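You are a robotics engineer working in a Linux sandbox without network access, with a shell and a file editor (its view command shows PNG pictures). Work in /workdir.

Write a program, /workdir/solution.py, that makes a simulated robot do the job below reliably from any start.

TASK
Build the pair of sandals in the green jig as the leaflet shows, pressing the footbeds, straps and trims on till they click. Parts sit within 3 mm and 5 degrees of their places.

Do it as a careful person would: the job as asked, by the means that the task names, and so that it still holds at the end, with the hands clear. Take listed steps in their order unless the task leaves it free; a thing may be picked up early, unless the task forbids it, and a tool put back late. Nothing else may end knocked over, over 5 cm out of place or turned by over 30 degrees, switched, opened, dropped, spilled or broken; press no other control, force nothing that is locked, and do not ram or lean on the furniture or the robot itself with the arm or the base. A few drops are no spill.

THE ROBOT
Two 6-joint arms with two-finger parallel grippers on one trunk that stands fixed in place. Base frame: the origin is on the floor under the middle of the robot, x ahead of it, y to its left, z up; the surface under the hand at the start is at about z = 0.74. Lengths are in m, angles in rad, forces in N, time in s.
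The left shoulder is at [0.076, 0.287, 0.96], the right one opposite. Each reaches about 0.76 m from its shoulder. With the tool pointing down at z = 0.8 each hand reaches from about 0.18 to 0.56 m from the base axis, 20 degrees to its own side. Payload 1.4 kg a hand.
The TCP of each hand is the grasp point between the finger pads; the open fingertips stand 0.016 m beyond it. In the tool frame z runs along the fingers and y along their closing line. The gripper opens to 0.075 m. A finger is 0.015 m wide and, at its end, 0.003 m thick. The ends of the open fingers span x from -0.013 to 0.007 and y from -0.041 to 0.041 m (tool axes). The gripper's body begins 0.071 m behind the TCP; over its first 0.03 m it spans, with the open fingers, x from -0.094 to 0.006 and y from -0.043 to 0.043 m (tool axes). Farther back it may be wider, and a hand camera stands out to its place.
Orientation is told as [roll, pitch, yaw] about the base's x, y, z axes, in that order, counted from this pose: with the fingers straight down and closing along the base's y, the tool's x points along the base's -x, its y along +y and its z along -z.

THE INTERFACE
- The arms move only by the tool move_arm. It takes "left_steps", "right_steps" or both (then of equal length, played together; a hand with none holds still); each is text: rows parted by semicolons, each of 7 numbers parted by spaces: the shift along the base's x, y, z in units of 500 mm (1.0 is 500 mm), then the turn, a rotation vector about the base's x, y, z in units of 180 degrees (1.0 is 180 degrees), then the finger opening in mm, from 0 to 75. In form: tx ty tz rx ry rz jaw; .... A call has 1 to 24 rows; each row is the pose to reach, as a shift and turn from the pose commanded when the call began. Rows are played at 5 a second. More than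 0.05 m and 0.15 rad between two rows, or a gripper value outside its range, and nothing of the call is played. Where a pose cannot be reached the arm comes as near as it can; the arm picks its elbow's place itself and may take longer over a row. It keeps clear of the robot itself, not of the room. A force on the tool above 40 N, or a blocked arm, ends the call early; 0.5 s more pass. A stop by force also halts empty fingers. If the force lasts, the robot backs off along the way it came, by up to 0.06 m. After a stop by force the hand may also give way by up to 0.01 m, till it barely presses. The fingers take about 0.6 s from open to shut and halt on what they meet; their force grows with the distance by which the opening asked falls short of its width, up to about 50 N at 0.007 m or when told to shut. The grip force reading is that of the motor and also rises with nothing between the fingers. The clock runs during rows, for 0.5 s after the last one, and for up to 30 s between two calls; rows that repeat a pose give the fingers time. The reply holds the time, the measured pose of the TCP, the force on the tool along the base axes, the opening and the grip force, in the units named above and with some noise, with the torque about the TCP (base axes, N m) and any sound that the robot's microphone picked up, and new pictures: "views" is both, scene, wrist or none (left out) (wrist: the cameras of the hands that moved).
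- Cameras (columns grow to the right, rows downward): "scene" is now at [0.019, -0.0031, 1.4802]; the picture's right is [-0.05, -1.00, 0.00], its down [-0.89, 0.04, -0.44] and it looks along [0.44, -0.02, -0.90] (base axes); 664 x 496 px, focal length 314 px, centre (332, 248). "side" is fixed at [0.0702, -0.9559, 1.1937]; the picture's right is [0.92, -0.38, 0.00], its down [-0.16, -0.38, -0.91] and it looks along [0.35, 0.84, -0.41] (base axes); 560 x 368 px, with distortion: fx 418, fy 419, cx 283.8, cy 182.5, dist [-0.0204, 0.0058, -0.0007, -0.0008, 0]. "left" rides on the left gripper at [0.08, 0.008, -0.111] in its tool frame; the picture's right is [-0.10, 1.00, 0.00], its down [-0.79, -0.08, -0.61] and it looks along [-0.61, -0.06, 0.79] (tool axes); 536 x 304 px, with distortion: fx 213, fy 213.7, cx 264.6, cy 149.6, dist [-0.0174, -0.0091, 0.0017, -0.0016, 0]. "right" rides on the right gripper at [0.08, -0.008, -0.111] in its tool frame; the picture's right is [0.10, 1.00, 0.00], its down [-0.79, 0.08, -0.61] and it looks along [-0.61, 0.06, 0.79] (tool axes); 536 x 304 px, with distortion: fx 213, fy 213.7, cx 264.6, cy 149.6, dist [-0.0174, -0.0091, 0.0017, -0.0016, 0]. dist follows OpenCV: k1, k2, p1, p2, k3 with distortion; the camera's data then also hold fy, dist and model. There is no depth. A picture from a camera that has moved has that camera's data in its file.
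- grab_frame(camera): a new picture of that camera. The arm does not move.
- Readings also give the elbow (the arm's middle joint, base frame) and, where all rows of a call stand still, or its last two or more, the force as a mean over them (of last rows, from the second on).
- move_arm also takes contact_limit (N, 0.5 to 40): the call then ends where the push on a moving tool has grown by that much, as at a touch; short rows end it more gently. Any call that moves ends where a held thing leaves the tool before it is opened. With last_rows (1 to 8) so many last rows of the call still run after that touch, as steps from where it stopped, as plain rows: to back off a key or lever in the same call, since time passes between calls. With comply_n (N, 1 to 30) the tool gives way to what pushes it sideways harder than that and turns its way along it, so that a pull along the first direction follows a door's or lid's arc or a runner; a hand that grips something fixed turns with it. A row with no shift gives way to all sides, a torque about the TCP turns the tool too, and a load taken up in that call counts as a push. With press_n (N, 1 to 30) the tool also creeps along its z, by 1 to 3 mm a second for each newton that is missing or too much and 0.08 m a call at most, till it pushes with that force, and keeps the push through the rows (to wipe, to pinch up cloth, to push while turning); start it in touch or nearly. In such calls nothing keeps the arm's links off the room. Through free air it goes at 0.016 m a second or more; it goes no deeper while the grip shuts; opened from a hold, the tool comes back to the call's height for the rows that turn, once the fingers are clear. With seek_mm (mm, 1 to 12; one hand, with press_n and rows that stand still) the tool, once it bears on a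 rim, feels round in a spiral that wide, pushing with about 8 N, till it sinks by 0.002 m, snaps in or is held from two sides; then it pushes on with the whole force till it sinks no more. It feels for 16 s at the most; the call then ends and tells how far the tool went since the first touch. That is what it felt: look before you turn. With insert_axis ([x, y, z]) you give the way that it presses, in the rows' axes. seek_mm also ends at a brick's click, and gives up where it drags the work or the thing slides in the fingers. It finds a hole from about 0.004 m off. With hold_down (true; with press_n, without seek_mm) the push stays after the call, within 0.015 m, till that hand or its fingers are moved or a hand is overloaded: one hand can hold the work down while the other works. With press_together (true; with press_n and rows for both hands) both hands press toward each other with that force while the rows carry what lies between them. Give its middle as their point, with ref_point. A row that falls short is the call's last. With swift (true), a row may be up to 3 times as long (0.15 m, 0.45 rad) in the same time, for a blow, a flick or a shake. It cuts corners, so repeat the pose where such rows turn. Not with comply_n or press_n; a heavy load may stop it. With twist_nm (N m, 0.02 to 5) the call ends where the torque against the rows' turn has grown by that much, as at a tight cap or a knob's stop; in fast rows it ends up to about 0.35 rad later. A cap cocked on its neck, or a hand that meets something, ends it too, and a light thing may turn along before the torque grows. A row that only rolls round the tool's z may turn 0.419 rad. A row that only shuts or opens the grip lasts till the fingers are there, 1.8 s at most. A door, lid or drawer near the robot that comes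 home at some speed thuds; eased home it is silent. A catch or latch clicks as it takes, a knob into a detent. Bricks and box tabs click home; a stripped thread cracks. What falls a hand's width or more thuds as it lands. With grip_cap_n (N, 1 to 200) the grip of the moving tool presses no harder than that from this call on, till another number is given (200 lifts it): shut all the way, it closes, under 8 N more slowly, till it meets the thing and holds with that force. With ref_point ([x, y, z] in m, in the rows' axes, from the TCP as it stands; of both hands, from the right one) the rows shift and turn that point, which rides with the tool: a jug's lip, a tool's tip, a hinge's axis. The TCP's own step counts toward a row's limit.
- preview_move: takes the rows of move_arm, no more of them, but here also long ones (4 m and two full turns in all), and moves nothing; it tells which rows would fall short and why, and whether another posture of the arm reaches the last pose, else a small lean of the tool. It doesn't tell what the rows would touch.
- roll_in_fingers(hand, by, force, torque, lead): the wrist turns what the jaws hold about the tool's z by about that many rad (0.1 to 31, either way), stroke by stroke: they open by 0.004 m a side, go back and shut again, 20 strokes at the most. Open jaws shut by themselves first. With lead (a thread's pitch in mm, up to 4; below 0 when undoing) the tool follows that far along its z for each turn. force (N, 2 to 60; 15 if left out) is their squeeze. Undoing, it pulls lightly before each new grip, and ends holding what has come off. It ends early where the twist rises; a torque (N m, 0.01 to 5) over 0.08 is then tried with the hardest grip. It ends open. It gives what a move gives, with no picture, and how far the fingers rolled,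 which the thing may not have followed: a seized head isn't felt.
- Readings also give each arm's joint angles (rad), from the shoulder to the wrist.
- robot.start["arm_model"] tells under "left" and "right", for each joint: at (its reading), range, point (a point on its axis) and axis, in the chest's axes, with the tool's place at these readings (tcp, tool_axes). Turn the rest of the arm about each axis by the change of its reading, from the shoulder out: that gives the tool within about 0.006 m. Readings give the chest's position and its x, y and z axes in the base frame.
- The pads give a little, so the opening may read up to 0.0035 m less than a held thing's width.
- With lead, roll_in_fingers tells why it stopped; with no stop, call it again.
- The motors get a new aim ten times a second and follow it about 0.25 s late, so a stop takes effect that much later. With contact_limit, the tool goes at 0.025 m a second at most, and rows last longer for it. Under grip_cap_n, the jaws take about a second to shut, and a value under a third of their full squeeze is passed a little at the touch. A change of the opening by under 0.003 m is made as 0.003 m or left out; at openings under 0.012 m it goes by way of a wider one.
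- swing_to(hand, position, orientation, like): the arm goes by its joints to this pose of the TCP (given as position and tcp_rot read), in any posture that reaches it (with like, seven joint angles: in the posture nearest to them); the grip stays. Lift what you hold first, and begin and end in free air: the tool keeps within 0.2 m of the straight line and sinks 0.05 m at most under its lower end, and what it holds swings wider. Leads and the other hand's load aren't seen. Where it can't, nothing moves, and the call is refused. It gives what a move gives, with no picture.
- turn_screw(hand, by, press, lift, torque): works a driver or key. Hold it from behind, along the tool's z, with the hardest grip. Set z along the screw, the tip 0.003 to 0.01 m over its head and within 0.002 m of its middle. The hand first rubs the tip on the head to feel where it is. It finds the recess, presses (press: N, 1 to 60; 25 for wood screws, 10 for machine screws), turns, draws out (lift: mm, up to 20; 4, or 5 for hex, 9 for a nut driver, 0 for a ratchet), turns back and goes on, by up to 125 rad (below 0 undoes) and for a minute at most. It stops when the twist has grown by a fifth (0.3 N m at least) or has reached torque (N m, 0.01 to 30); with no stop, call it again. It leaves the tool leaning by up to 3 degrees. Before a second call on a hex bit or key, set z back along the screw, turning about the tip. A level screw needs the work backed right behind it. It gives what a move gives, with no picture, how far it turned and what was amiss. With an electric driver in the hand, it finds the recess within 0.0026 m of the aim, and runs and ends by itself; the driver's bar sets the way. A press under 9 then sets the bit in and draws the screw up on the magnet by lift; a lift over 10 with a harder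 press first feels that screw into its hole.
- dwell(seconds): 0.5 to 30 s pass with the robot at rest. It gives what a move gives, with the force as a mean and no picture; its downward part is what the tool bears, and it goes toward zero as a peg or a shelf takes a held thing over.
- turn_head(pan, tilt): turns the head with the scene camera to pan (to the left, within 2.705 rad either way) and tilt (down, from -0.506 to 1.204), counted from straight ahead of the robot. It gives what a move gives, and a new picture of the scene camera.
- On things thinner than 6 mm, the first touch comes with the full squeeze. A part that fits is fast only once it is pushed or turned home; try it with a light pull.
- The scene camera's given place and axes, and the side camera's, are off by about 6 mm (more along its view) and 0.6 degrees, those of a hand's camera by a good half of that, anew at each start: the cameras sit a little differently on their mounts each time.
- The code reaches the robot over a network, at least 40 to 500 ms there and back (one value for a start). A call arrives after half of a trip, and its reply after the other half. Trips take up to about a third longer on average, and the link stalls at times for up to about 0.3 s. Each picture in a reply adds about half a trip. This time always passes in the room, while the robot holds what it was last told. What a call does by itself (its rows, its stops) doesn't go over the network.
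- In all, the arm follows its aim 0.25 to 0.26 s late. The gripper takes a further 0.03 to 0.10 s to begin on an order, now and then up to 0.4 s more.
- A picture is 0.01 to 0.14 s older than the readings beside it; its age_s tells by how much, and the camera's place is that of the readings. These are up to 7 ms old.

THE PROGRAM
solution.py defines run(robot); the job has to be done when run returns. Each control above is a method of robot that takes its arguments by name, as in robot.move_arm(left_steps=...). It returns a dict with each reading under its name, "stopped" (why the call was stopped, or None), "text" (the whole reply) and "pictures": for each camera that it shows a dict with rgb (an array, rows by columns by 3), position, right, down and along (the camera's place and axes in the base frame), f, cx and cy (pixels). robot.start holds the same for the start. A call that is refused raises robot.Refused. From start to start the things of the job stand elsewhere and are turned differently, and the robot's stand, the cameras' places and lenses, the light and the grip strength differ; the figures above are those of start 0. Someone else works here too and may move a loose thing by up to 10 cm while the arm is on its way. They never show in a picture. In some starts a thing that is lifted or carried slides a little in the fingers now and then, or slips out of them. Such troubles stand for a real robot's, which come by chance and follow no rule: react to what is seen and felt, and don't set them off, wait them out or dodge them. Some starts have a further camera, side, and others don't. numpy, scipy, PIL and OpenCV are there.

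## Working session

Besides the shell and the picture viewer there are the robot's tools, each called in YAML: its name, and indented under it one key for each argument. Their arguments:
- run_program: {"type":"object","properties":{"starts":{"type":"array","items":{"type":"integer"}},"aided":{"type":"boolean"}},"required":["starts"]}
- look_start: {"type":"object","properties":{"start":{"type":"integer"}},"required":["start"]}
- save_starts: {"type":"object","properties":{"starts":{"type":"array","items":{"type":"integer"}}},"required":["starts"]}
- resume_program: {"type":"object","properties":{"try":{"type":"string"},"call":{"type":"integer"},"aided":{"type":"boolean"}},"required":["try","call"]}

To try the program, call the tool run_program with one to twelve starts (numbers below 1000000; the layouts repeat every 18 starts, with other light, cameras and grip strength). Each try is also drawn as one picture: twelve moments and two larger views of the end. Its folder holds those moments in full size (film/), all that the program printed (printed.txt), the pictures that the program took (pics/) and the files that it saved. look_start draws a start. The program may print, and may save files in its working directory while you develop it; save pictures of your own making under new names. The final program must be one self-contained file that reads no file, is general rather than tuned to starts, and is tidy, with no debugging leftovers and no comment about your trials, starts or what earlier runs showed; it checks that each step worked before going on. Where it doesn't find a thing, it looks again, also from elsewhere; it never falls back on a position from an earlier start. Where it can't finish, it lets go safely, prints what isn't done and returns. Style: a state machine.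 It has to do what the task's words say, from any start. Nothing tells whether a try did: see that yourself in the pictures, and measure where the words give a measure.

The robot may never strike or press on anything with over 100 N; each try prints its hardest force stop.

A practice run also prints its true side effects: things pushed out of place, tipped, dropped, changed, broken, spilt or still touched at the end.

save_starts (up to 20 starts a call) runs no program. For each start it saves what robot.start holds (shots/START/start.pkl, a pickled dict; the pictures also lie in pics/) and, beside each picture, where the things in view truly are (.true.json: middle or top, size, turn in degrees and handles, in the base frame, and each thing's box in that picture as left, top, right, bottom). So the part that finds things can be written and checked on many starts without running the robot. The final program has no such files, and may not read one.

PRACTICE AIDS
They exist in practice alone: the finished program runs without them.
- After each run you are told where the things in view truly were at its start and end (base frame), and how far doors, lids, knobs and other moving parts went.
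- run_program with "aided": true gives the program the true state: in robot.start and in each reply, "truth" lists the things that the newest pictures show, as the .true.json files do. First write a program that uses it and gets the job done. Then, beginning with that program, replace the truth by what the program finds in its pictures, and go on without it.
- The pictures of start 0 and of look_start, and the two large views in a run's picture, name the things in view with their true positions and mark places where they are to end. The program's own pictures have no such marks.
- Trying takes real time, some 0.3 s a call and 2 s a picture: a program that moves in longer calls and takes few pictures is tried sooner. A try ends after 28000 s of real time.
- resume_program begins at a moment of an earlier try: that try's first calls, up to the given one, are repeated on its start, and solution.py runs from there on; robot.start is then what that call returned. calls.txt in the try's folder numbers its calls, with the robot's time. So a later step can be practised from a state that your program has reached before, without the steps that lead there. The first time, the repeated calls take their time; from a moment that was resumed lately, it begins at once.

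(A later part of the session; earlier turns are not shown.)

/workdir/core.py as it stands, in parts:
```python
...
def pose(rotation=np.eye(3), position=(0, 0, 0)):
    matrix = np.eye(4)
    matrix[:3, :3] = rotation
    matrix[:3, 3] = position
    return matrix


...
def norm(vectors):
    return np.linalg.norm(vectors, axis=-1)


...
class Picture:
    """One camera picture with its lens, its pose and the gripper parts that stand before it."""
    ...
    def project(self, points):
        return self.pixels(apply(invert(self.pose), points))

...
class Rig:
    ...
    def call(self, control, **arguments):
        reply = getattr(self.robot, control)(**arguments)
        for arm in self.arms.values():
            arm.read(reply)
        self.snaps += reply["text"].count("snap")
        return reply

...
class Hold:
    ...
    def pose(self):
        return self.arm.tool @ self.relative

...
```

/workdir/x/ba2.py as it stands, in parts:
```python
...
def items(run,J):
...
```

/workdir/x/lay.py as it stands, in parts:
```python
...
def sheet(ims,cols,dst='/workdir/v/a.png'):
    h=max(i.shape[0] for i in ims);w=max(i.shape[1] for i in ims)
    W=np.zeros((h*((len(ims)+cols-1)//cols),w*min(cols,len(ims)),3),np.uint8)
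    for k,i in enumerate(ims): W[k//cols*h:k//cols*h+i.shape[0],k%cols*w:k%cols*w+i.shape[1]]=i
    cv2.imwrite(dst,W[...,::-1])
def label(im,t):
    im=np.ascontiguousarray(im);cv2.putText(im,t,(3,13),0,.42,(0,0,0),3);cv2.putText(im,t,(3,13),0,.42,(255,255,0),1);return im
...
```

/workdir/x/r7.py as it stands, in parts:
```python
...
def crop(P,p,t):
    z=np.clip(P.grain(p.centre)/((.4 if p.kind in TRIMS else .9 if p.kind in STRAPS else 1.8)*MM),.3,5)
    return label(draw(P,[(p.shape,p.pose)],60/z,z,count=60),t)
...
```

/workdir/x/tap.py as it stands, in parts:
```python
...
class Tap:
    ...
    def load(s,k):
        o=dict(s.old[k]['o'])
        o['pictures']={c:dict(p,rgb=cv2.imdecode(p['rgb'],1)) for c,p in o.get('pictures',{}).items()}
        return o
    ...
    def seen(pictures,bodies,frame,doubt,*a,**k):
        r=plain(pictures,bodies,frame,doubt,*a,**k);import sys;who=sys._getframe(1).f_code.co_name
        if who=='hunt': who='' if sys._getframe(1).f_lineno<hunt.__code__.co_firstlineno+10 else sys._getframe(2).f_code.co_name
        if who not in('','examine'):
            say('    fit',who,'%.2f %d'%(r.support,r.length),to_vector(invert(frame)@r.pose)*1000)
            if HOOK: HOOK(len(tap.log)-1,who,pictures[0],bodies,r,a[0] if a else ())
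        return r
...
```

```bash
cd /workdir; cat x/snap.py; cat x/lay.py; cat x/ends.py; cat mk.sh
```

```text
# snap.py RUN... : replays with the run's own program; pickles the job at each entry of `recover` after a part was lost, and all later scans
import sys,pickle,copy,os
from rp import *
for run in sys.argv[1:]:
    run=run.replace('_','_start');S,folder=load(run);tap=S.Tap(None,folder,None);job=S.Assembly(tap)
    exec(open(folder+'/solution.py').read().split('\n')[-2],S.__dict__)
    rec=job.recover;scans=[]
    def recover():
        if job.hold and job.hold.arm.opening<.0006 or job.hold and job.hold.arm.adrift:
            k=len(tap.log)-1;robot=job.rig.robot;job.rig.robot=None
            hooks=[(o,{n:o.__dict__.pop(n) for n in list(o.__dict__) if callable(o.__dict__[n])}) for o in(job,job.rig,job.pilot)]
            pickle.dump(job,open(folder+'/snap%d.pkl'%k,'wb'));job.rig.robot=robot
            for o,h in hooks: o.__dict__.update(h)
            print(run,k,job.hold.kind,flush=True)
        return rec()
    job.recover=recover
    def keep(P,arm):
        d={k:v for k,v in P.__dict__.items() if k!='rgb'};d['blocked']=S.np.packbits(d['blocked']);pl=job.place
        if pl: scans.append(dict(call=len(tap.log)-1,P=d,arm=arm,jig=pl.jig,outsoles=dict(pl.outsoles),built=copy.deepcopy(pl.built),missing=pl.missing(),
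            loose=[(p.kind,p.side,p.pose,p.score,p.grain,p.support,p.stray) for p in pl.loose],lost=job.lost and (job.lost.kind,job.lost.side,job.lost.pose)))
    scan=job.rig.scan
    def sc(arm):
        P=scan(arm);keep(P,arm.side);return P
    job.rig.scan=sc;over=job.overview
    def ov():
        P=over();keep(P,0);return P
    job.overview=ov
    if S.DROPS: S.dropper(job,tap)
    try: job.run()
    except SystemExit as e: print(e)
    pickle.dump(scans,open(folder+'/scans.pkl','wb'))
import sys;sys.path.insert(0,'/workdir')
from core import *
import core,json,glob,pickle,time
exec(open('/workdir/x/dev.py').read())
def layout(s):
    seen=[]
    for f in sorted(glob.glob(f'/workdir/shots/{s}/pics/*.true.json')):
        for t in json.load(open(f))['things']:
            if not any(t['centre']==u['centre'] for u in seen): seen.append(t)
    out=[]
    for t in seen:
        try: k,sd,T=true_part(t)
        except Exception: continue
        if k in KINDS: out.append(Part(k,sd if k in SOLE_HEIGHTS else 1,T))
    return out
def start(s): return pickle.load(open(f'/workdir/shots/{s}/start.pkl','rb'))
WANT=[(k,sd) for k in KINDS for sd in (SIDES if k in SOLE_HEIGHTS else (1,))]
def obs(folder):
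    out=[]
    for d in pickle.load(open('/workdir/runs/%s/obs.pkl'%folder,'rb')):
        P=Picture.__new__(Picture);P.rgb=d['rgb'].astype(np.float32);P.size=np.array(P.rgb.shape[1::-1])
        for k in('pose','focal','centre','lens','blocked','call','centres','jig','truth'): setattr(P,k,d[k])
        out.append(P)
    return out
def sheet(ims,cols,dst='/workdir/v/a.png'):
    h=max(i.shape[0] for i in ims);w=max(i.shape[1] for i in ims)
    W=np.zeros((h*((len(ims)+cols-1)//cols),w*min(cols,len(ims)),3),np.uint8)
    for k,i in enumerate(ims): W[k//cols*h:k//cols*h+i.shape[0],k%cols*w:k%cols*w+i.shape[1]]=i
    cv2.imwrite(dst,W[...,::-1])
def label(im,t):
    im=np.ascontiguousarray(im);cv2.putText(im,t,(3,13),0,.42,(0,0,0),3);cv2.putText(im,t,(3,13),0,.42,(255,255,0),1);return im
def fits(run):
    log=pickle.load(open('/workdir/runs/%s/log.pkl'%run,'rb'));out=pickle.load(open('/workdir/runs/%s/fits.pkl'%run,'rb'))
    sh=lambda n:JIG if n=='jig' else FINGERS[n[1]] if n[0]=='finger' else shape_of(n[0],n[1] if n[0] in SOLE_HEIGHTS else 1)
    class D(dict):
        __getattr__=dict.__getitem__
        @property
        def picture(d):
            P=Picture.__new__(Picture);P.__dict__.update(d['P']);P.rgb=cv2.imdecode(list(log[d.call]['o']['pictures'].values())[0]['rgb'],1).astype(np.float32)
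            P.blocked=np.unpackbits(P.blocked)[:P.size.prod()].reshape(P.size[::-1]);return P
        @property
        def placed(d): return [(s,d.pose@T) for s,T in d.bodies]
        def true(d,kind,near):
            c=[true_part(t)[2] for t in d.truth or [] if true_part(t)[0]==kind];return min(c,key=lambda T:norm(T[:3,3]-near[:3,3])) if c else None
    out=[D(d) for d in out]
    for d in out:
        for k in('bodies','others'): d[k]=[(sh(n),T) for n,T in d[k]]
    return out
def apprs(run,f='appr'):
    log=pickle.load(open('/workdir/runs/%s/log.pkl'%run,'rb'));out=pickle.load(open('/workdir/runs/%s/%s.pkl'%(run,f),'rb'))
    for d in out:
        P=Picture.__new__(Picture);P.__dict__.update(d['P']);P.rgb=cv2.imdecode(list(log[d['call']]['o']['pictures'].values())[0]['rgb'],1).astype(np.float32)
        P.blocked=np.unpackbits(P.blocked)[:P.size.prod()].reshape(P.size[::-1]);d['picture']=P
        d['part']=Part(d['kind'],d['side'],d['pose'],0,d['grain'])
        d['work']=[(JIG,d['jig'])]+[(shape_of(k,sd),d['jig']@d['outsoles'][sd]@seat(k)) for sd in SIDES for k in d['built'][sd]]
        d['others']=[Part(*p) for p in d['loose']]
    return out
def bench(f):
    d=pickle.load(open(f,'rb'));P=Picture.__new__(Picture);P.__dict__.update(d['P']);B=Bench(P);B.explain(JIG,d['jig']);loose=[Part(*p) for p in d['loose']]
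    for p in loose: B.explain(*p.body)
    return P,B,d['jig'],loose
def scans(run):
    run=run.replace('_','_start') if 'start' not in run else run
    log=pickle.load(open('/workdir/runs/%s/log.pkl'%run,'rb'));out=pickle.load(open('/workdir/runs/%s/scans.pkl'%run,'rb'))
    for d in out:
        o=log[d['call']]['o'];P=Picture.__new__(Picture);P.__dict__.update(d['P']);P.rgb=cv2.imdecode(list(o['pictures'].values())[0]['rgb'],1).astype(np.float32)
        P.blocked=np.unpackbits(P.blocked)[:P.size.prod()].reshape(P.size[::-1]);d['picture']=P;d['truth']=o.get('truth')
        d['work']=[(JIG,d['jig'])]+[(shape_of(k,sd),d['jig']@d['outsoles'][sd]@seat(k)) for sd in SIDES for k in d['built'][sd]]
        d['others']=[Part(*p) for p in d['loose']]
    return out
# ends.py run starts... : last head picture, cropped to the bench
from lay import *
ims=[]
for s in sys.argv[2:]:
    log=pickle.load(open('/workdir/runs/%s_start%s/log.pkl'%(sys.argv[1],s),'rb'))
    k=max(i for i,e in enumerate(log) if 'scene' in (e['o'].get('pictures') or {}))
    im=cv2.imdecode(log[k]['o']['pictures']['scene']['rgb'],1)[165:345,90:574]
    ims.append(label(cv2.resize(im,None,fx=1.6,fy=1.6,interpolation=cv2.INTER_CUBIC),'%s %d'%(s,k)))
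sheet(ims,2)
#!/bin/bash
# mk.sh ['extra python'] : development build of solution.py
cd /workdir; python3 build.py; (cat core.py x/tap.py; echo "$1") > solution.py; python3 -m pyflakes core.py 2>/dev/null; python3 -c "import solution"
```

```bash
cd /workdir; cat x/dev.py | head -40; cat > x/tr.py <<'EOF'
# tr.py RUN kind [from to] : true poses of a kind over a run, where they change
from lay import *
run=sys.argv[1].replace('_','_start');log=pickle.load(open('/workdir/runs/%s/log.pkl'%run,'rb'));last={}
a,b=(int(v) for v in sys.argv[3:5]) if len(sys.argv)>3 else (0,99999)
for k,e in enumerate(log):
    if not a<=k<=b: continue
    for t in e['o'].get('truth') or []:
        n=t.get('name')
        if sys.argv[2] not in n: continue
        c=np.array(t['centre'])*1000
        v=np.r_[c,t.get('tilt',0) or 0]
        if n not in last or abs(v-last[n]).max()>3: print(k,n,c.round(1),{q:t[q] for q in t if q not in('name','centre','box','size')});last[n]=v
EOF
cd x; python3 tr.py 035_140 flower 680 750 | cut -c1-220; python3 - <<'EOF'
import pickle
log=pickle.load(open('/workdir/runs/035_start140/log.pkl','rb'))
for t in log[696]['o']['truth']: print(t)
EOF
```

```text
# ---- dev helpers
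import pickle,time,os
np.set_printoptions(precision=1,suppress=True,linewidth=200)
KIND={'toe strap':'toe','instep strap':'instep','ankle strap':'ankle','leather flower':'flower','dress buckle':'buckle','dome stud':'dome'}
def true_part(t):
    n=t['name'];k=KIND.get(n) or n.split()[1];side=-1 if n.startswith('right') else 1
    T=shift(*t['centre'])@turn(z=(t['yaw']+90)*DEG)
    if k in STRAPS and t['tilt']>45: T=T@turn(z=np.pi)@turn(y=np.pi/2)
    return k,side,T@shift(z=-t['size'][2]/2)
class Tap:
    def __init__(s,robot,replay=None):
        s.r=robot;s.Refused=robot.Refused;s.old=pickle.load(open('/workdir/runs/%s/log.pkl'%replay[0],'rb'))[:replay[1]+1] if replay else []
        s.start=s.old[0]['o'] if replay else robot.start;s.log=[dict(n='start',a={},o=dict(s.start))];s.last=s.start
    def __getattr__(s,n):
        def f(**a):
            k=len(s.log)
            if k<len(s.old):
                assert s.old[k]['n']==n,(k,n,s.old[k]['n'])
                if s.old[k]['a']!=a: print('replay differs',k)
                o=s.old[k]['o']
            else: o=getattr(s.r,n)(**a)
            s.last=o;s.log.append(dict(n=n,a=a,o=dict(o)));return o
        return f
    def save(s): pickle.dump(s.log,open('log.pkl','wb'))
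def draw(P,bodies,r=75,z=3,others=(),centre=None,count=900,shaded=False):
    c=Contour(P,bodies,others,count,shaded)
    u=centre if centre is not None else (c.pixels.min(0)+c.pixels.max(0))/2 if len(c.pixels) else P.centre
    rx,ry=(r,r) if np.isscalar(r) else r
    M=np.array([[-z,0,rx*z+u[0]*z],[0,-z,ry*z+u[1]*z]],float)
    im=cv2.warpAffine(np.clip(P.rgb,0,255).astype(np.uint8),M,(int(2*rx*z),int(2*ry*z)),flags=cv2.INTER_CUBIC)
    if len(c.pixels):
      for p in c.pixels@M[:,:2].T+M[:,2]:
        x,y=np.rint(p).astype(int)
        if 0<=x<im.shape[1] and 0<=y<im.shape[0]: im[y,x]=(0,255,255)
    return im
I4=np.eye(4)
680 leather flower [322. 217. 745.] {'yaw': -161.0, 'tilt': 0, 'foot_top_z': [0.74, 0.749]}
680 leather flower [ 254. -236.  745.] {'yaw': -127.0, 'tilt': 0, 'foot_top_z': [0.74, 0.749]}
681 leather flower [322. 217. 745.] {'yaw': -161.0, 'tilt': 0, 'foot_top_z': [0.74, 0.749]}
681 leather flower [ 254. -236.  745.] {'yaw': -127.0, 'tilt': 0, 'foot_top_z': [0.74, 0.749]}
682 leather flower [322. 217. 745.] {'yaw': -161.0, 'tilt': 0, 'foot_top_z': [0.74, 0.749]}
682 leather flower [ 254. -236.  745.] {'yaw': -127.0, 'tilt': 0, 'foot_top_z': [0.74, 0.749]}
683 leather flower [322. 217. 745.] {'yaw': -161.0, 'tilt': 0, 'foot_top_z': [0.74, 0.749]}
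683 leather flower [ 254. -235.  745.] {'yaw': -127.0, 'tilt': 0, 'foot_top_z': [0.74, 0.75]}
684 leather flower [322. 217. 745.] {'yaw': -161.0, 'tilt': 0, 'foot_top_z': [0.74, 0.749]}
684 leather flower [ 254. -235.  745.] {'yaw': -127.0, 'tilt': 0, 'foot_top_z': [0.74, 0.75]}
685 leather flower [322. 217. 745.] {'yaw': -161.0, 'tilt': 0, 'foot_top_z': [0.74, 0.749]}
685 leather flower [ 254. -235.  745.] {'yaw': -127.0, 'tilt': 0, 'foot_top_z': [0.74, 0.75]}
686 leather flower [322. 217. 745.] {'yaw': -161.0, 'tilt': 0, 'foot_top_z': [0.74, 0.749]}
686 leather flower [ 255. -235.  795.] {'yaw': -127.0, 'tilt': 0, 'foot_top_z': [0.79, 0.8]}
687 leather flower [322. 217. 745.] {'yaw': -161.0, 'tilt': 0, 'foot_top_z': [0.74, 0.749]}
687 leather flower [ 255. -235.  795.] {'yaw': -127.0, 'tilt': 0, 'foot_top_z': [0.79, 0.8]}
688 leather flower [322. 217. 745.] {'yaw': -161.0, 'tilt': 0, 'foot_top_z': [0.74, 0.749]}
688 leather flower [ 288. -215.  749.] {'yaw': 140.0, 'tilt': 22, 'foot_top_z': [0.738, 0.761]}
689 leather flower [322. 217. 745.] {'yaw': -161.0, 'tilt': 0, 'foot_top_z': [0.74, 0.749]}
689 leather flower [ 288. -215.  749.] {'yaw': 140.0, 'tilt': 21, 'foot_top_z': [0.738, 0.76]}
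690 leather flower [322. 217. 745.] {'yaw': -161.0, 'tilt': 0, 'foot_top_z': [0.74, 0.749]}
690 leather flower [ 288. -215.  749.] {'yaw': 140.0, 'tilt': 21, 'foot_top_z': [0.738, 0.76]}
691 leather flower [322. 217. 745.] {'yaw': -161.0, 'tilt': 0, 'foot_top_z': [0.74, 0.749]}
691 leather flower [ 288. -215.  749.] {'yaw': 140.0, 'tilt': 21, 'foot_top_z': [0.738, 0.76]}
692 leather flower [322. 217. 745.] {'yaw': -161.0, 'tilt': 0, 'foot_top_z': [0.74, 0.749]}
692 leather flower [ 288. -215.  749.] {'yaw': 140.0, 'tilt': 21, 'foot_top_z': [0.738, 0.76]}
693 leather flower [322. 217. 745.] {'yaw': -161.0, 'tilt': 0, 'foot_top_z': [0.74, 0.749]}
693 leather flower [ 288. -215.  749.] {'yaw': 140.0, 'tilt': 21, 'foot_top_z': [0.738, 0.76]}
694 leather flower [322. 217. 745.] {'yaw': -161.0, 'tilt': 0, 'foot_top_z': [0.74, 0.749]}
694 leather flower [ 288. -215.  749.] {'yaw': 140.0, 'tilt': 21, 'foot_top_z': [0.738, 0.76]}
695 leather flower [322. 217. 745.] {'yaw': -161.0, 'tilt': 0, 'foot_top_z': [0.74, 0.749]}
695 leather flower [ 288. -215.  749.] {'yaw': 140.0, 'tilt': 21, 'foot_top_z': [0.738, 0.76]}
696 leather flower [322. 217. 745.] {'yaw': -161.0, 'tilt': 0, 'foot_top_z': [0.74, 0.749]}
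696 leather flower [ 288. -215.  749.] {'yaw': 140.0, 'tilt': 21, 'foot_top_z': [0.738, 0.76]}
697 leather flower [322. 217. 745.] {'yaw': -161.0, 'tilt': 0, 'foot_top_z': [0.74, 0.749]}
697 leather flower [ 288. -215.  749.] {'yaw': 140.0, 'tilt': 21, 'foot_top_z': [0.738, 0.76]}
698 leather flower [322. 217. 745.] {'yaw': -161.0, 'tilt': 0, 'foot_top_z': [0.74, 0.749]}
698 leather flower [ 288. -215.  749.] {'yaw': 140.0, 'tilt': 21, 'foot_top_z': [0.738, 0.76]}
699 leather flower [322. 217. 745.] {'yaw': -161.0, 'tilt': 0, 'foot_top_z': [0.74, 0.749]}
699 leather flower [ 288. -215.  749.] {'yaw': 140.0, 'tilt': 21, 'foot_top_z': [0.738, 0.76]}
700 leather flower [322. 217. 745.] {'yaw': -161.0, 'tilt': 0, 'foot_top_z': [0.74, 0.749]}
700 leather flower [ 288. -215.  749.] {'yaw': 140.0, 'tilt': 21, 'foot_top_z': [0.738, 0.76]}
701 leather flower [322. 217. 745.] {'yaw': -161.0, 'tilt': 0, 'foot_top_z': [0.74, 0.749]}
701 leather flower [ 288. -215.  749.] {'yaw': 140.0, 'tilt': 21, 'foot_top_z': [0.738, 0.76]}
702 leather flower [322. 217. 745.] {'yaw': -161.0, 'tilt': 0, 'foot_top_z': [0.74, 0.749]}
702 leather flower [ 288. -215.  749.] {'yaw': 140.0, 'tilt': 21, 'foot_top_z': [0.738, 0.76]}
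703 leather flower [322. 217. 745.] {'yaw': -161.0, 'tilt': 0, 'foot_top_z': [0.74, 0.749]}
703 leather flower [ 288. -215.  749.] {'yaw': 140.0, 'tilt': 21, 'foot_top_z': [0.738, 0.76]}
704 leather flower [322. 217. 745.] {'yaw': -161.0, 'tilt': 0, 'foot_top_z': [0.74, 0.749]}
704 leather flower [ 288. -215.  749.] {'yaw': 140.0, 'tilt': 21, 'foot_top_z': [0.738, 0.76]}
705 leather flower [322. 217. 745.] {'yaw': -161.0, 'tilt': 0, 'foot_top_z': [0.74, 0.749]}
705 leather flower [ 288. -215.  749.] {'yaw': 140.0, 'tilt': 21, 'foot_top_z': [0.738, 0.76]}
706 leather flower [322. 217. 745.] {'yaw': -161.0, 'tilt': 0, 'foot_top_z': [0.74, 0.749]}
706 leather flower [ 288. -215.  749.] {'yaw': 140.0, 'tilt': 21, 'foot_top_z': [0.738, 0.76]}
707 leather flower [322. 217. 745.] {'yaw': -161.0, 'tilt': 0, 'foot_top_z': [0.74, 0.749]}
707 leather flower [ 288. -215.  749.] {'yaw': 140.0, 'tilt': 21, 'foot_top_z': [0.738, 0.76]}
708 leather flower [322. 217. 745.] {'yaw': -161.0, 'tilt': 0, 'foot_top_z': [0.74, 0.749]}
708 leather flower [ 288. -215.  749.] {'yaw': 140.0, 'tilt': 21, 'foot_top_z': [0.738, 0.76]}
709 leather flower [322. 217. 745.] {'yaw': -161.0, 'tilt': 0, 'foot_top_z': [0.74, 0.749]}
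709 leather flower [ 288. -215.  749.] {'yaw': 140.0, 'tilt': 21, 'foot_top_z': [0.738, 0.76]}
710 leather flower [322. 217. 745.] {'yaw': -161.0, 'tilt': 0, 'foot_top_z': [0.74, 0.749]}
710 leather flower [ 288. -215.  749.] {'yaw': 140.0, 'tilt': 21, 'foot_top_z': [0.738, 0.76]}
711 leather flower [322. 217. 745.] {'yaw': -161.0, 'tilt': 0, 'foot_top_z': [0.74, 0.749]}
711 leather flower [ 288. -215.  749.] {'yaw': 140.0, 'tilt': 21, 'foot_top_z': [0.738, 0.76]}
712 leather flower [322. 217. 745.] {'yaw': -161.0, 'tilt': 0, 'foot_top_z': [0.74, 0.749]}
712 leather flower [ 288. -215.  749.] {'yaw': 140.0, 'tilt': 21, 'foot_top_z': [0.738, 0.76]}
713 leather flower [322. 217. 745.] {'yaw': -161.0, 'tilt': 0, 'foot_top_z': [0.74, 0.749]}
713 leather flower [ 288. -215.  749.] {'yaw': 140.0, 'tilt': 21, 'foot_top_z': [0.738, 0.76]}
714 leather flower [322. 217. 745.] {'yaw': -161.0, 'tilt': 0, 'foot_top_z': [0.74, 0.749]}
714 leather flower [ 288. -215.  749.] {'yaw': 140.0, 'tilt': 21, 'foot_top_z': [0.738, 0.76]}
715 leather flower [322. 217. 745.] {'yaw': -161.0, 'tilt': 0, 'foot_top_z': [0.74, 0.749]}
715 leather flower [ 288. -215.  749.] {'yaw': 140.0, 'tilt': 21, 'foot_top_z': [0.738, 0.76]}
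716 leather flower [322. 217. 745.] {'yaw': -161.0, 'tilt': 0, 'foot_top_z': [0.74, 0.749]}
716 leather flower [ 288. -215.  749.] {'yaw': 140.0, 'tilt': 21, 'foot_top_z': [0.738, 0.76]}
717 leather flower [322. 217. 745.] {'yaw': -161.0, 'tilt': 0, 'foot_top_z': [0.74, 0.749]}
717 leather flower [ 288. -215.  749.] {'yaw': 140.0, 'tilt': 21, 'foot_top_z': [0.738, 0.76]}
718 leather flower [322. 217. 745.] {'yaw': -161.0, 'tilt': 0, 'foot_top_z': [0.74, 0.749]}
718 leather flower [ 288. -215.  749.] {'yaw': 140.0, 'tilt': 21, 'foot_top_z': [0.738, 0.76]}
719 leather flower [322. 217. 745.] {'yaw': -161.0, 'tilt': 0, 'foot_top_z': [0.74, 0.749]}
719 leather flower [ 288. -215.  749.] {'yaw': 140.0, 'tilt': 21, 'foot_top_z': [0.738, 0.76]}
720 leather flower [322. 217. 745.] {'yaw': -161.0, 'tilt': 0, 'foot_top_z': [0.74, 0.749]}
720 leather flower [ 288. -215.  749.] {'yaw': 140.0, 'tilt': 21, 'foot_top_z': [0.738, 0.76]}
721 leather flower [322. 217. 745.] {'yaw': -161.0, 'tilt': 0, 'foot_top_z': [0.74, 0.749]}
721 leather flower [ 288. -215.  749.] {'yaw': 140.0, 'tilt': 21, 'foot_top_z': [0.738, 0.76]}
722 leather flower [322. 217. 745.] {'yaw': -161.0, 'tilt': 0, 'foot_top_z': [0.74, 0.749]}
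722 leather flower [ 288. -215.  749.] {'yaw': 140.0, 'tilt': 21, 'foot_top_z': [0.738, 0.76]}
723 leather flower [322. 217. 745.] {'yaw': -161.0, 'tilt': 0, 'foot_top_z': [0.74, 0.749]}
723 leather flower [ 288. -215.  749.] {'yaw': 140.0, 'tilt': 21, 'foot_top_z': [0.738, 0.76]}
724 leather flower [322. 217. 745.] {'yaw': -161.0, 'tilt': 0, 'foot_top_z': [0.74, 0.749]}
724 leather flower [ 288. -215.  749.] {'yaw': 140.0, 'tilt': 21, 'foot_top_z': [0.738, 0.76]}
725 leather flower [322. 217. 745.] {'yaw': -161.0, 'tilt': 0, 'foot_top_z': [0.74, 0.749]}
725 leather flower [ 288. -215.  749.] {'yaw': 140.0, 'tilt': 21, 'foot_top_z': [0.738, 0.76]}
726 leather flower [322. 217. 745.] {'yaw': -161.0, 'tilt': 0, 'foot_top_z': [0.74, 0.749]}
726 leather flower [ 288. -215.  749.] {'yaw': 140.0, 'tilt': 21, 'foot_top_z': [0.738, 0.76]}
727 leather flower [322. 217. 745.] {'yaw': -161.0, 'tilt': 0, 'foot_top_z': [0.74, 0.749]}
727 leather flower [ 288. -215.  749.] {'yaw': 140.0, 'tilt': 21, 'foot_top_z': [0.738, 0.76]}
728 leather flower [322. 217. 745.] {'yaw': -161.0, 'tilt': 0, 'foot_top_z': [0.74, 0.749]}
728 leather flower [ 288. -215.  749.] {'yaw': 140.0, 'tilt': 21, 'foot_top_z': [0.738, 0.76]}
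729 leather flower [322. 217. 745.] {'yaw': -161.0, 'tilt': 0, 'foot_top_z': [0.74, 0.749]}
729 leather flower [ 288. -215.  749.] {'yaw': 140.0, 'tilt': 21, 'foot_top_z': [0.738, 0.76]}
730 leather flower [322. 217. 745.] {'yaw': -161.0, 'tilt': 0, 'foot_top_z': [0.74, 0.749]}
730 leather flower [ 288. -215.  749.] {'yaw': 140.0, 'tilt': 21, 'foot_top_z': [0.738, 0.76]}
731 leather flower [322. 217. 745.] {'yaw': -161.0, 'tilt': 0, 'foot_top_z': [0.74, 0.749]}
731 leather flower [ 288. -215.  749.] {'yaw': 140.0, 'tilt': 21, 'foot_top_z': [0.738, 0.76]}
732 leather flower [322. 217. 745.] {'yaw': -161.0, 'tilt': 0, 'foot_top_z': [0.74, 0.749]}
732 leather flower [ 288. -215.  749.] {'yaw': 140.0, 'tilt': 21, 'foot_top_z': [0.738, 0.76]}
733 leather flower [322. 217. 745.] {'yaw': -161.0, 'tilt': 0, 'foot_top_z': [0.74, 0.749]}
733 leather flower [ 288. -215.  749.] {'yaw': 140.0, 'tilt': 21, 'foot_top_z': [0.738, 0.76]}
734 leather flower [322. 217. 745.] {'yaw': -161.0, 'tilt': 0, 'foot_top_z': [0.74, 0.749]}
734 leather flower [ 288. -215.  749.] {'yaw': 140.0, 'tilt': 21, 'foot_top_z': [0.738, 0.76]}
735 leather flower [322. 217. 745.] {'yaw': -161.0, 'tilt': 0, 'foot_top_z': [0.74, 0.749]}
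735 leather flower [ 289. -215.  749.] {'yaw': 140.0, 'tilt': 21, 'foot_top_z': [0.738, 0.761]}
736 leather flower [322. 217. 745.] {'yaw': -161.0, 'tilt': 0, 'foot_top_z': [0.74, 0.749]}
736 leather flower [ 288. -215.  749.] {'yaw': 140.0, 'tilt': 21, 'foot_top_z': [0.738, 0.761]}
737 leather flower [322. 217. 745.] {'yaw': -161.0, 'tilt': 0, 'foot_top_z': [0.74, 0.749]}
737 leather flower [ 288. -215.  749.] {'yaw': 140.0, 'tilt': 21, 'foot_top_z': [0.738, 0.761]}
738 leather flower [322. 217. 745.] {'yaw': -161.0, 'tilt': 0, 'foot_top_z': [0.74, 0.749]}
738 leather flower [ 289. -215.  799.] {'yaw': 140.0, 'tilt': 21, 'foot_top_z': [0.788, 0.81]}
739 leather flower [322. 217. 745.] {'yaw': -161.0, 'tilt': 0, 'foot_top_z': [0.74, 0.749]}
739 leather flower [ 289. -215.  799.] {'yaw': 140.0, 'tilt': 21, 'foot_top_z': [0.788, 0.81]}
740 leather flower [322. 217. 745.] {'yaw': -161.0, 'tilt': 0, 'foot_top_z': [0.74, 0.749]}
740 leather flower [ 371. -331.  798.] {'yaw': -151.0, 'tilt': 13, 'foot_top_z': [0.789, 0.807]}
{'name': 'left outsole', 'centre': [0.401, -0.022, 0.765], 'size': [0.086, 0.235, 0.035], 'yaw': -90.0, 'tilt': 0, 'foot_top_z': [0.748, 0.783]}
{'name': 'left cork platform', 'centre': [0.402, -0.022, 0.767], 'size': [0.086, 0.235, 0.02], 'yaw': -90.0, 'tilt': 0, 'foot_top_z': [0.757, 0.777]}
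{'name': 'right outsole', 'centre': [0.399, -0.138, 0.765], 'size': [0.086, 0.235, 0.035], 'yaw': -90.0, 'tilt': 0, 'foot_top_z': [0.748, 0.783]}
{'name': 'right cork platform', 'centre': [0.399, -0.138, 0.767], 'size': [0.086, 0.235, 0.02], 'yaw': -90.0, 'tilt': 0, 'foot_top_z': [0.757, 0.777]}
{'name': 'left footbed', 'centre': [0.401, -0.022, 0.783], 'size': [0.086, 0.235, 0.011], 'yaw': -91.0, 'tilt': 0, 'foot_top_z': [0.777, 0.788]}
{'name': 'toe strap', 'centre': [0.473, -0.023, 0.801], 'size': [0.065, 0.024, 0.042], 'yaw': 89.0, 'tilt': 0, 'foot_top_z': [0.78, 0.822]}
{'name': 'leather flower', 'centre': [0.322, 0.217, 0.745], 'size': [0.027, 0.027, 0.01], 'yaw': -161.0, 'tilt': 0, 'foot_top_z': [0.74, 0.749]}
{'name': 'instep strap', 'centre': [0.427, -0.022, 0.809], 'size': [0.063, 0.026, 0.058], 'yaw': 89.0, 'tilt': 0, 'foot_top_z': [0.78, 0.838]}
{'name': 'dress buckle', 'centre': [0.304, -0.329, 0.744], 'size': [0.034, 0.029, 0.009], 'yaw': 170.0, 'tilt': 0, 'foot_top_z': [0.74, 0.749]}
{'name': 'ankle strap', 'centre': [0.349, -0.022, 0.818], 'size': [0.062, 0.022, 0.076], 'yaw': 89.0, 'tilt': 0, 'foot_top_z': [0.78, 0.856]}
{'name': 'dome stud', 'centre': [0.284, 0.16, 0.746], 'size': [0.016, 0.016, 0.012], 'yaw': 45.0, 'tilt': 0, 'foot_top_z': [0.74, 0.752]}
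{'name': 'right footbed', 'centre': [0.399, -0.138, 0.783], 'size': [0.086, 0.235, 0.011], 'yaw': -90.0, 'tilt': 0, 'foot_top_z': [0.777, 0.788]}
{'name': 'toe strap', 'centre': [0.47, -0.138, 0.801], 'size': [0.065, 0.024, 0.042], 'yaw': -90.0, 'tilt': 0, 'foot_top_z': [0.78, 0.822]}
{'name': 'leather flower', 'centre': [0.288, -0.215, 0.749], 'size': [0.027, 0.027, 0.01], 'yaw': 140.0, 'tilt': 21, 'foot_top_z': [0.738, 0.76]}
{'name': 'instep strap', 'centre': [0.425, -0.139, 0.809], 'size': [0.063, 0.026, 0.058], 'yaw': -90.0, 'tilt': 0, 'foot_top_z': [0.78, 0.838]}
{'name': 'dress buckle', 'centre': [0.253, -0.333, 0.744], 'size': [0.034, 0.029, 0.009], 'yaw': 95.0, 'tilt': 0, 'foot_top_z': [0.74, 0.749]}
```

```bash
cd /workdir/x; cat > tr.py <<'EOF'
# tr.py RUN name [from to] : true resting poses of like-named things over a run, where they change
from lay import *
run=sys.argv[1].replace('_','_start');log=pickle.load(open('/workdir/runs/%s/log.pkl'%run,'rb'));seen=[]
a,b=(int(v) for v in sys.argv[3:5]) if len(sys.argv)>3 else (0,99999)
rows={}
for k,e in enumerate(log):
    if not a<=k<=b: continue
    for t in e['o'].get('truth') or []:
        if sys.argv[2] not in t['name']: continue
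        v=np.r_[np.array(t['centre'])*1000,t['tilt']]
        for r in seen:
            if abs(r[0]-v).max()<2.5 and k-r[2]<60: r[2]=k;break
        else: seen.append([v,k,k,t])
for v,k0,k1,t in seen:
    if k1-k0>3 or k1==len(log)-1: print(k0,k1,t['name'],v.round(0),t['yaw'])
EOF
python3 tr.py 035_146 buckle 600 1400 | tail -22; python3 tr.py 035_142 dome 900 1300 | tail -12; python3 tr.py 035_139 'right outsole' 90 1400 | tail
```

```text
1060 1069 dress buckle [ 467. -165.  744.  180.] -67.0
1078 1134 dress buckle [472. -41. 849. 179.] -91.0
1080 1130 dress buckle [473. -40. 846. 180.] -90.0
1081 1133 dress buckle [475. -39. 843. 180.] -90.0
1091 1125 dress buckle [474. -41. 854. 180.] -90.0
1101 1136 dress buckle [475. -41. 850. 180.] -90.0
1103 1121 dress buckle [477. -40. 846. 180.] -90.0
1142 1154 dress buckle [ 280. -324.  745.  180.] -96.0
1158 1187 dress buckle [474. -32. 857. 180.] -90.0
1160 1173 dress buckle [474. -33. 849. 179.] -90.0
1165 1240 dress buckle [476. -32. 843. 179.] -90.0
1174 1196 dress buckle [473. -29. 843. 179.] -91.0
1188 1246 dress buckle [475. -30. 850. 179.] -90.0
1197 1242 dress buckle [476. -26. 843. 179.] -91.0
1199 1232 dress buckle [475. -30. 853. 178.] -91.0
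1202 1219 dress buckle [474. -31. 846. 178.] -90.0
1252 1268 dress buckle [ 368. -169.  745.  178.] -122.0
1273 1320 dress buckle [481. -39. 854. 179.] -90.0
1275 1322 dress buckle [481. -39. 850. 180.] -90.0
1277 1316 dress buckle [479. -38. 844. 180.] -90.0
1282 1299 dress buckle [478. -40. 853. 180.] -90.0
1325 1329 dress buckle [ 280. -147.  745.  179.] -175.0
1067 1074 dome stud [ 298. -262.  748.   90.] -139.0
1082 1108 dome stud [347. -87. 876.  91.] 115.0
1086 1107 dome stud [347. -87. 865.  91.] 114.0
1090 1115 dome stud [344. -89. 874.  91.] 114.0
1126 1132 dome stud [341. -88. 861.  91.] 114.0
1147 1157 dome stud [ 315. -474.  748.   90.] 39.0
1158 1164 dome stud [ 329. -466.  748.   90.] 38.0
1165 1172 dome stud [ 343. -456.  748.   87.] -146.0
1173 1181 dome stud [ 352. -450.  748.   87.] 39.0
1182 1191 dome stud [ 362. -456.  746.  163.] 75.0
1192 1197 dome stud [ 365. -454.  746.  163.] 45.0
1199 1205 dome stud [ 371. -451.  748.   90.] 103.0
91 425 right outsole [499. -39. 766.   0.] -90.0
426 642 right outsole [501. -31. 770.   5.] -91.0
643 685 right outsole [504. -30. 770.   5.] -91.0
```

```bash
cd /workdir/x; cat > crop.py <<'EOF'
# crop.py RUN name call... : crops of the hand pictures round a named thing
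from lay import *
ims=[]
for spec in sys.argv[1:]:
    run,name,calls=spec.split(':');log=pickle.load(open('/workdir/runs/%s/log.pkl'%run.replace('_','_start'),'rb'))
    a,b=map(int,calls.split('-'))
    for k in range(a,b+1):
        o=log[k]['o']
        for c,p in (o.get('pictures') or {}).items():
            if c=='scene': continue
            P=Picture(dict(p,rgb=cv2.imdecode(p['rgb'],1)))
            ts=[t for t in o['truth'] if name in t['name']]
            if not ts: continue
            t=min(ts,key=lambda t:norm(np.array(t['centre'])-P.pose[:3,3]));u=P.project(np.array(t['centre']))
            z=3;r=42;M=np.array([[-z,0,r*z+u[0]*z],[0,-z,r*z+u[1]*z]],float)
            ims.append(label(cv2.warpAffine(np.clip(P.rgb,0,255).astype(np.uint8),M,(2*r*z,2*r*z),flags=cv2.INTER_CUBIC),'%s %d t%d'%(run[4:],k,t['tilt'])))
sheet(ims,6)
EOF
python3 crop.py 035_146:buckle:1143-1156 035_146:buckle:1027-1040 035_142:dome:1068-1081 035_142:dome:1184-1197 035_138:dome:600-640
```

```text
(no output)
```

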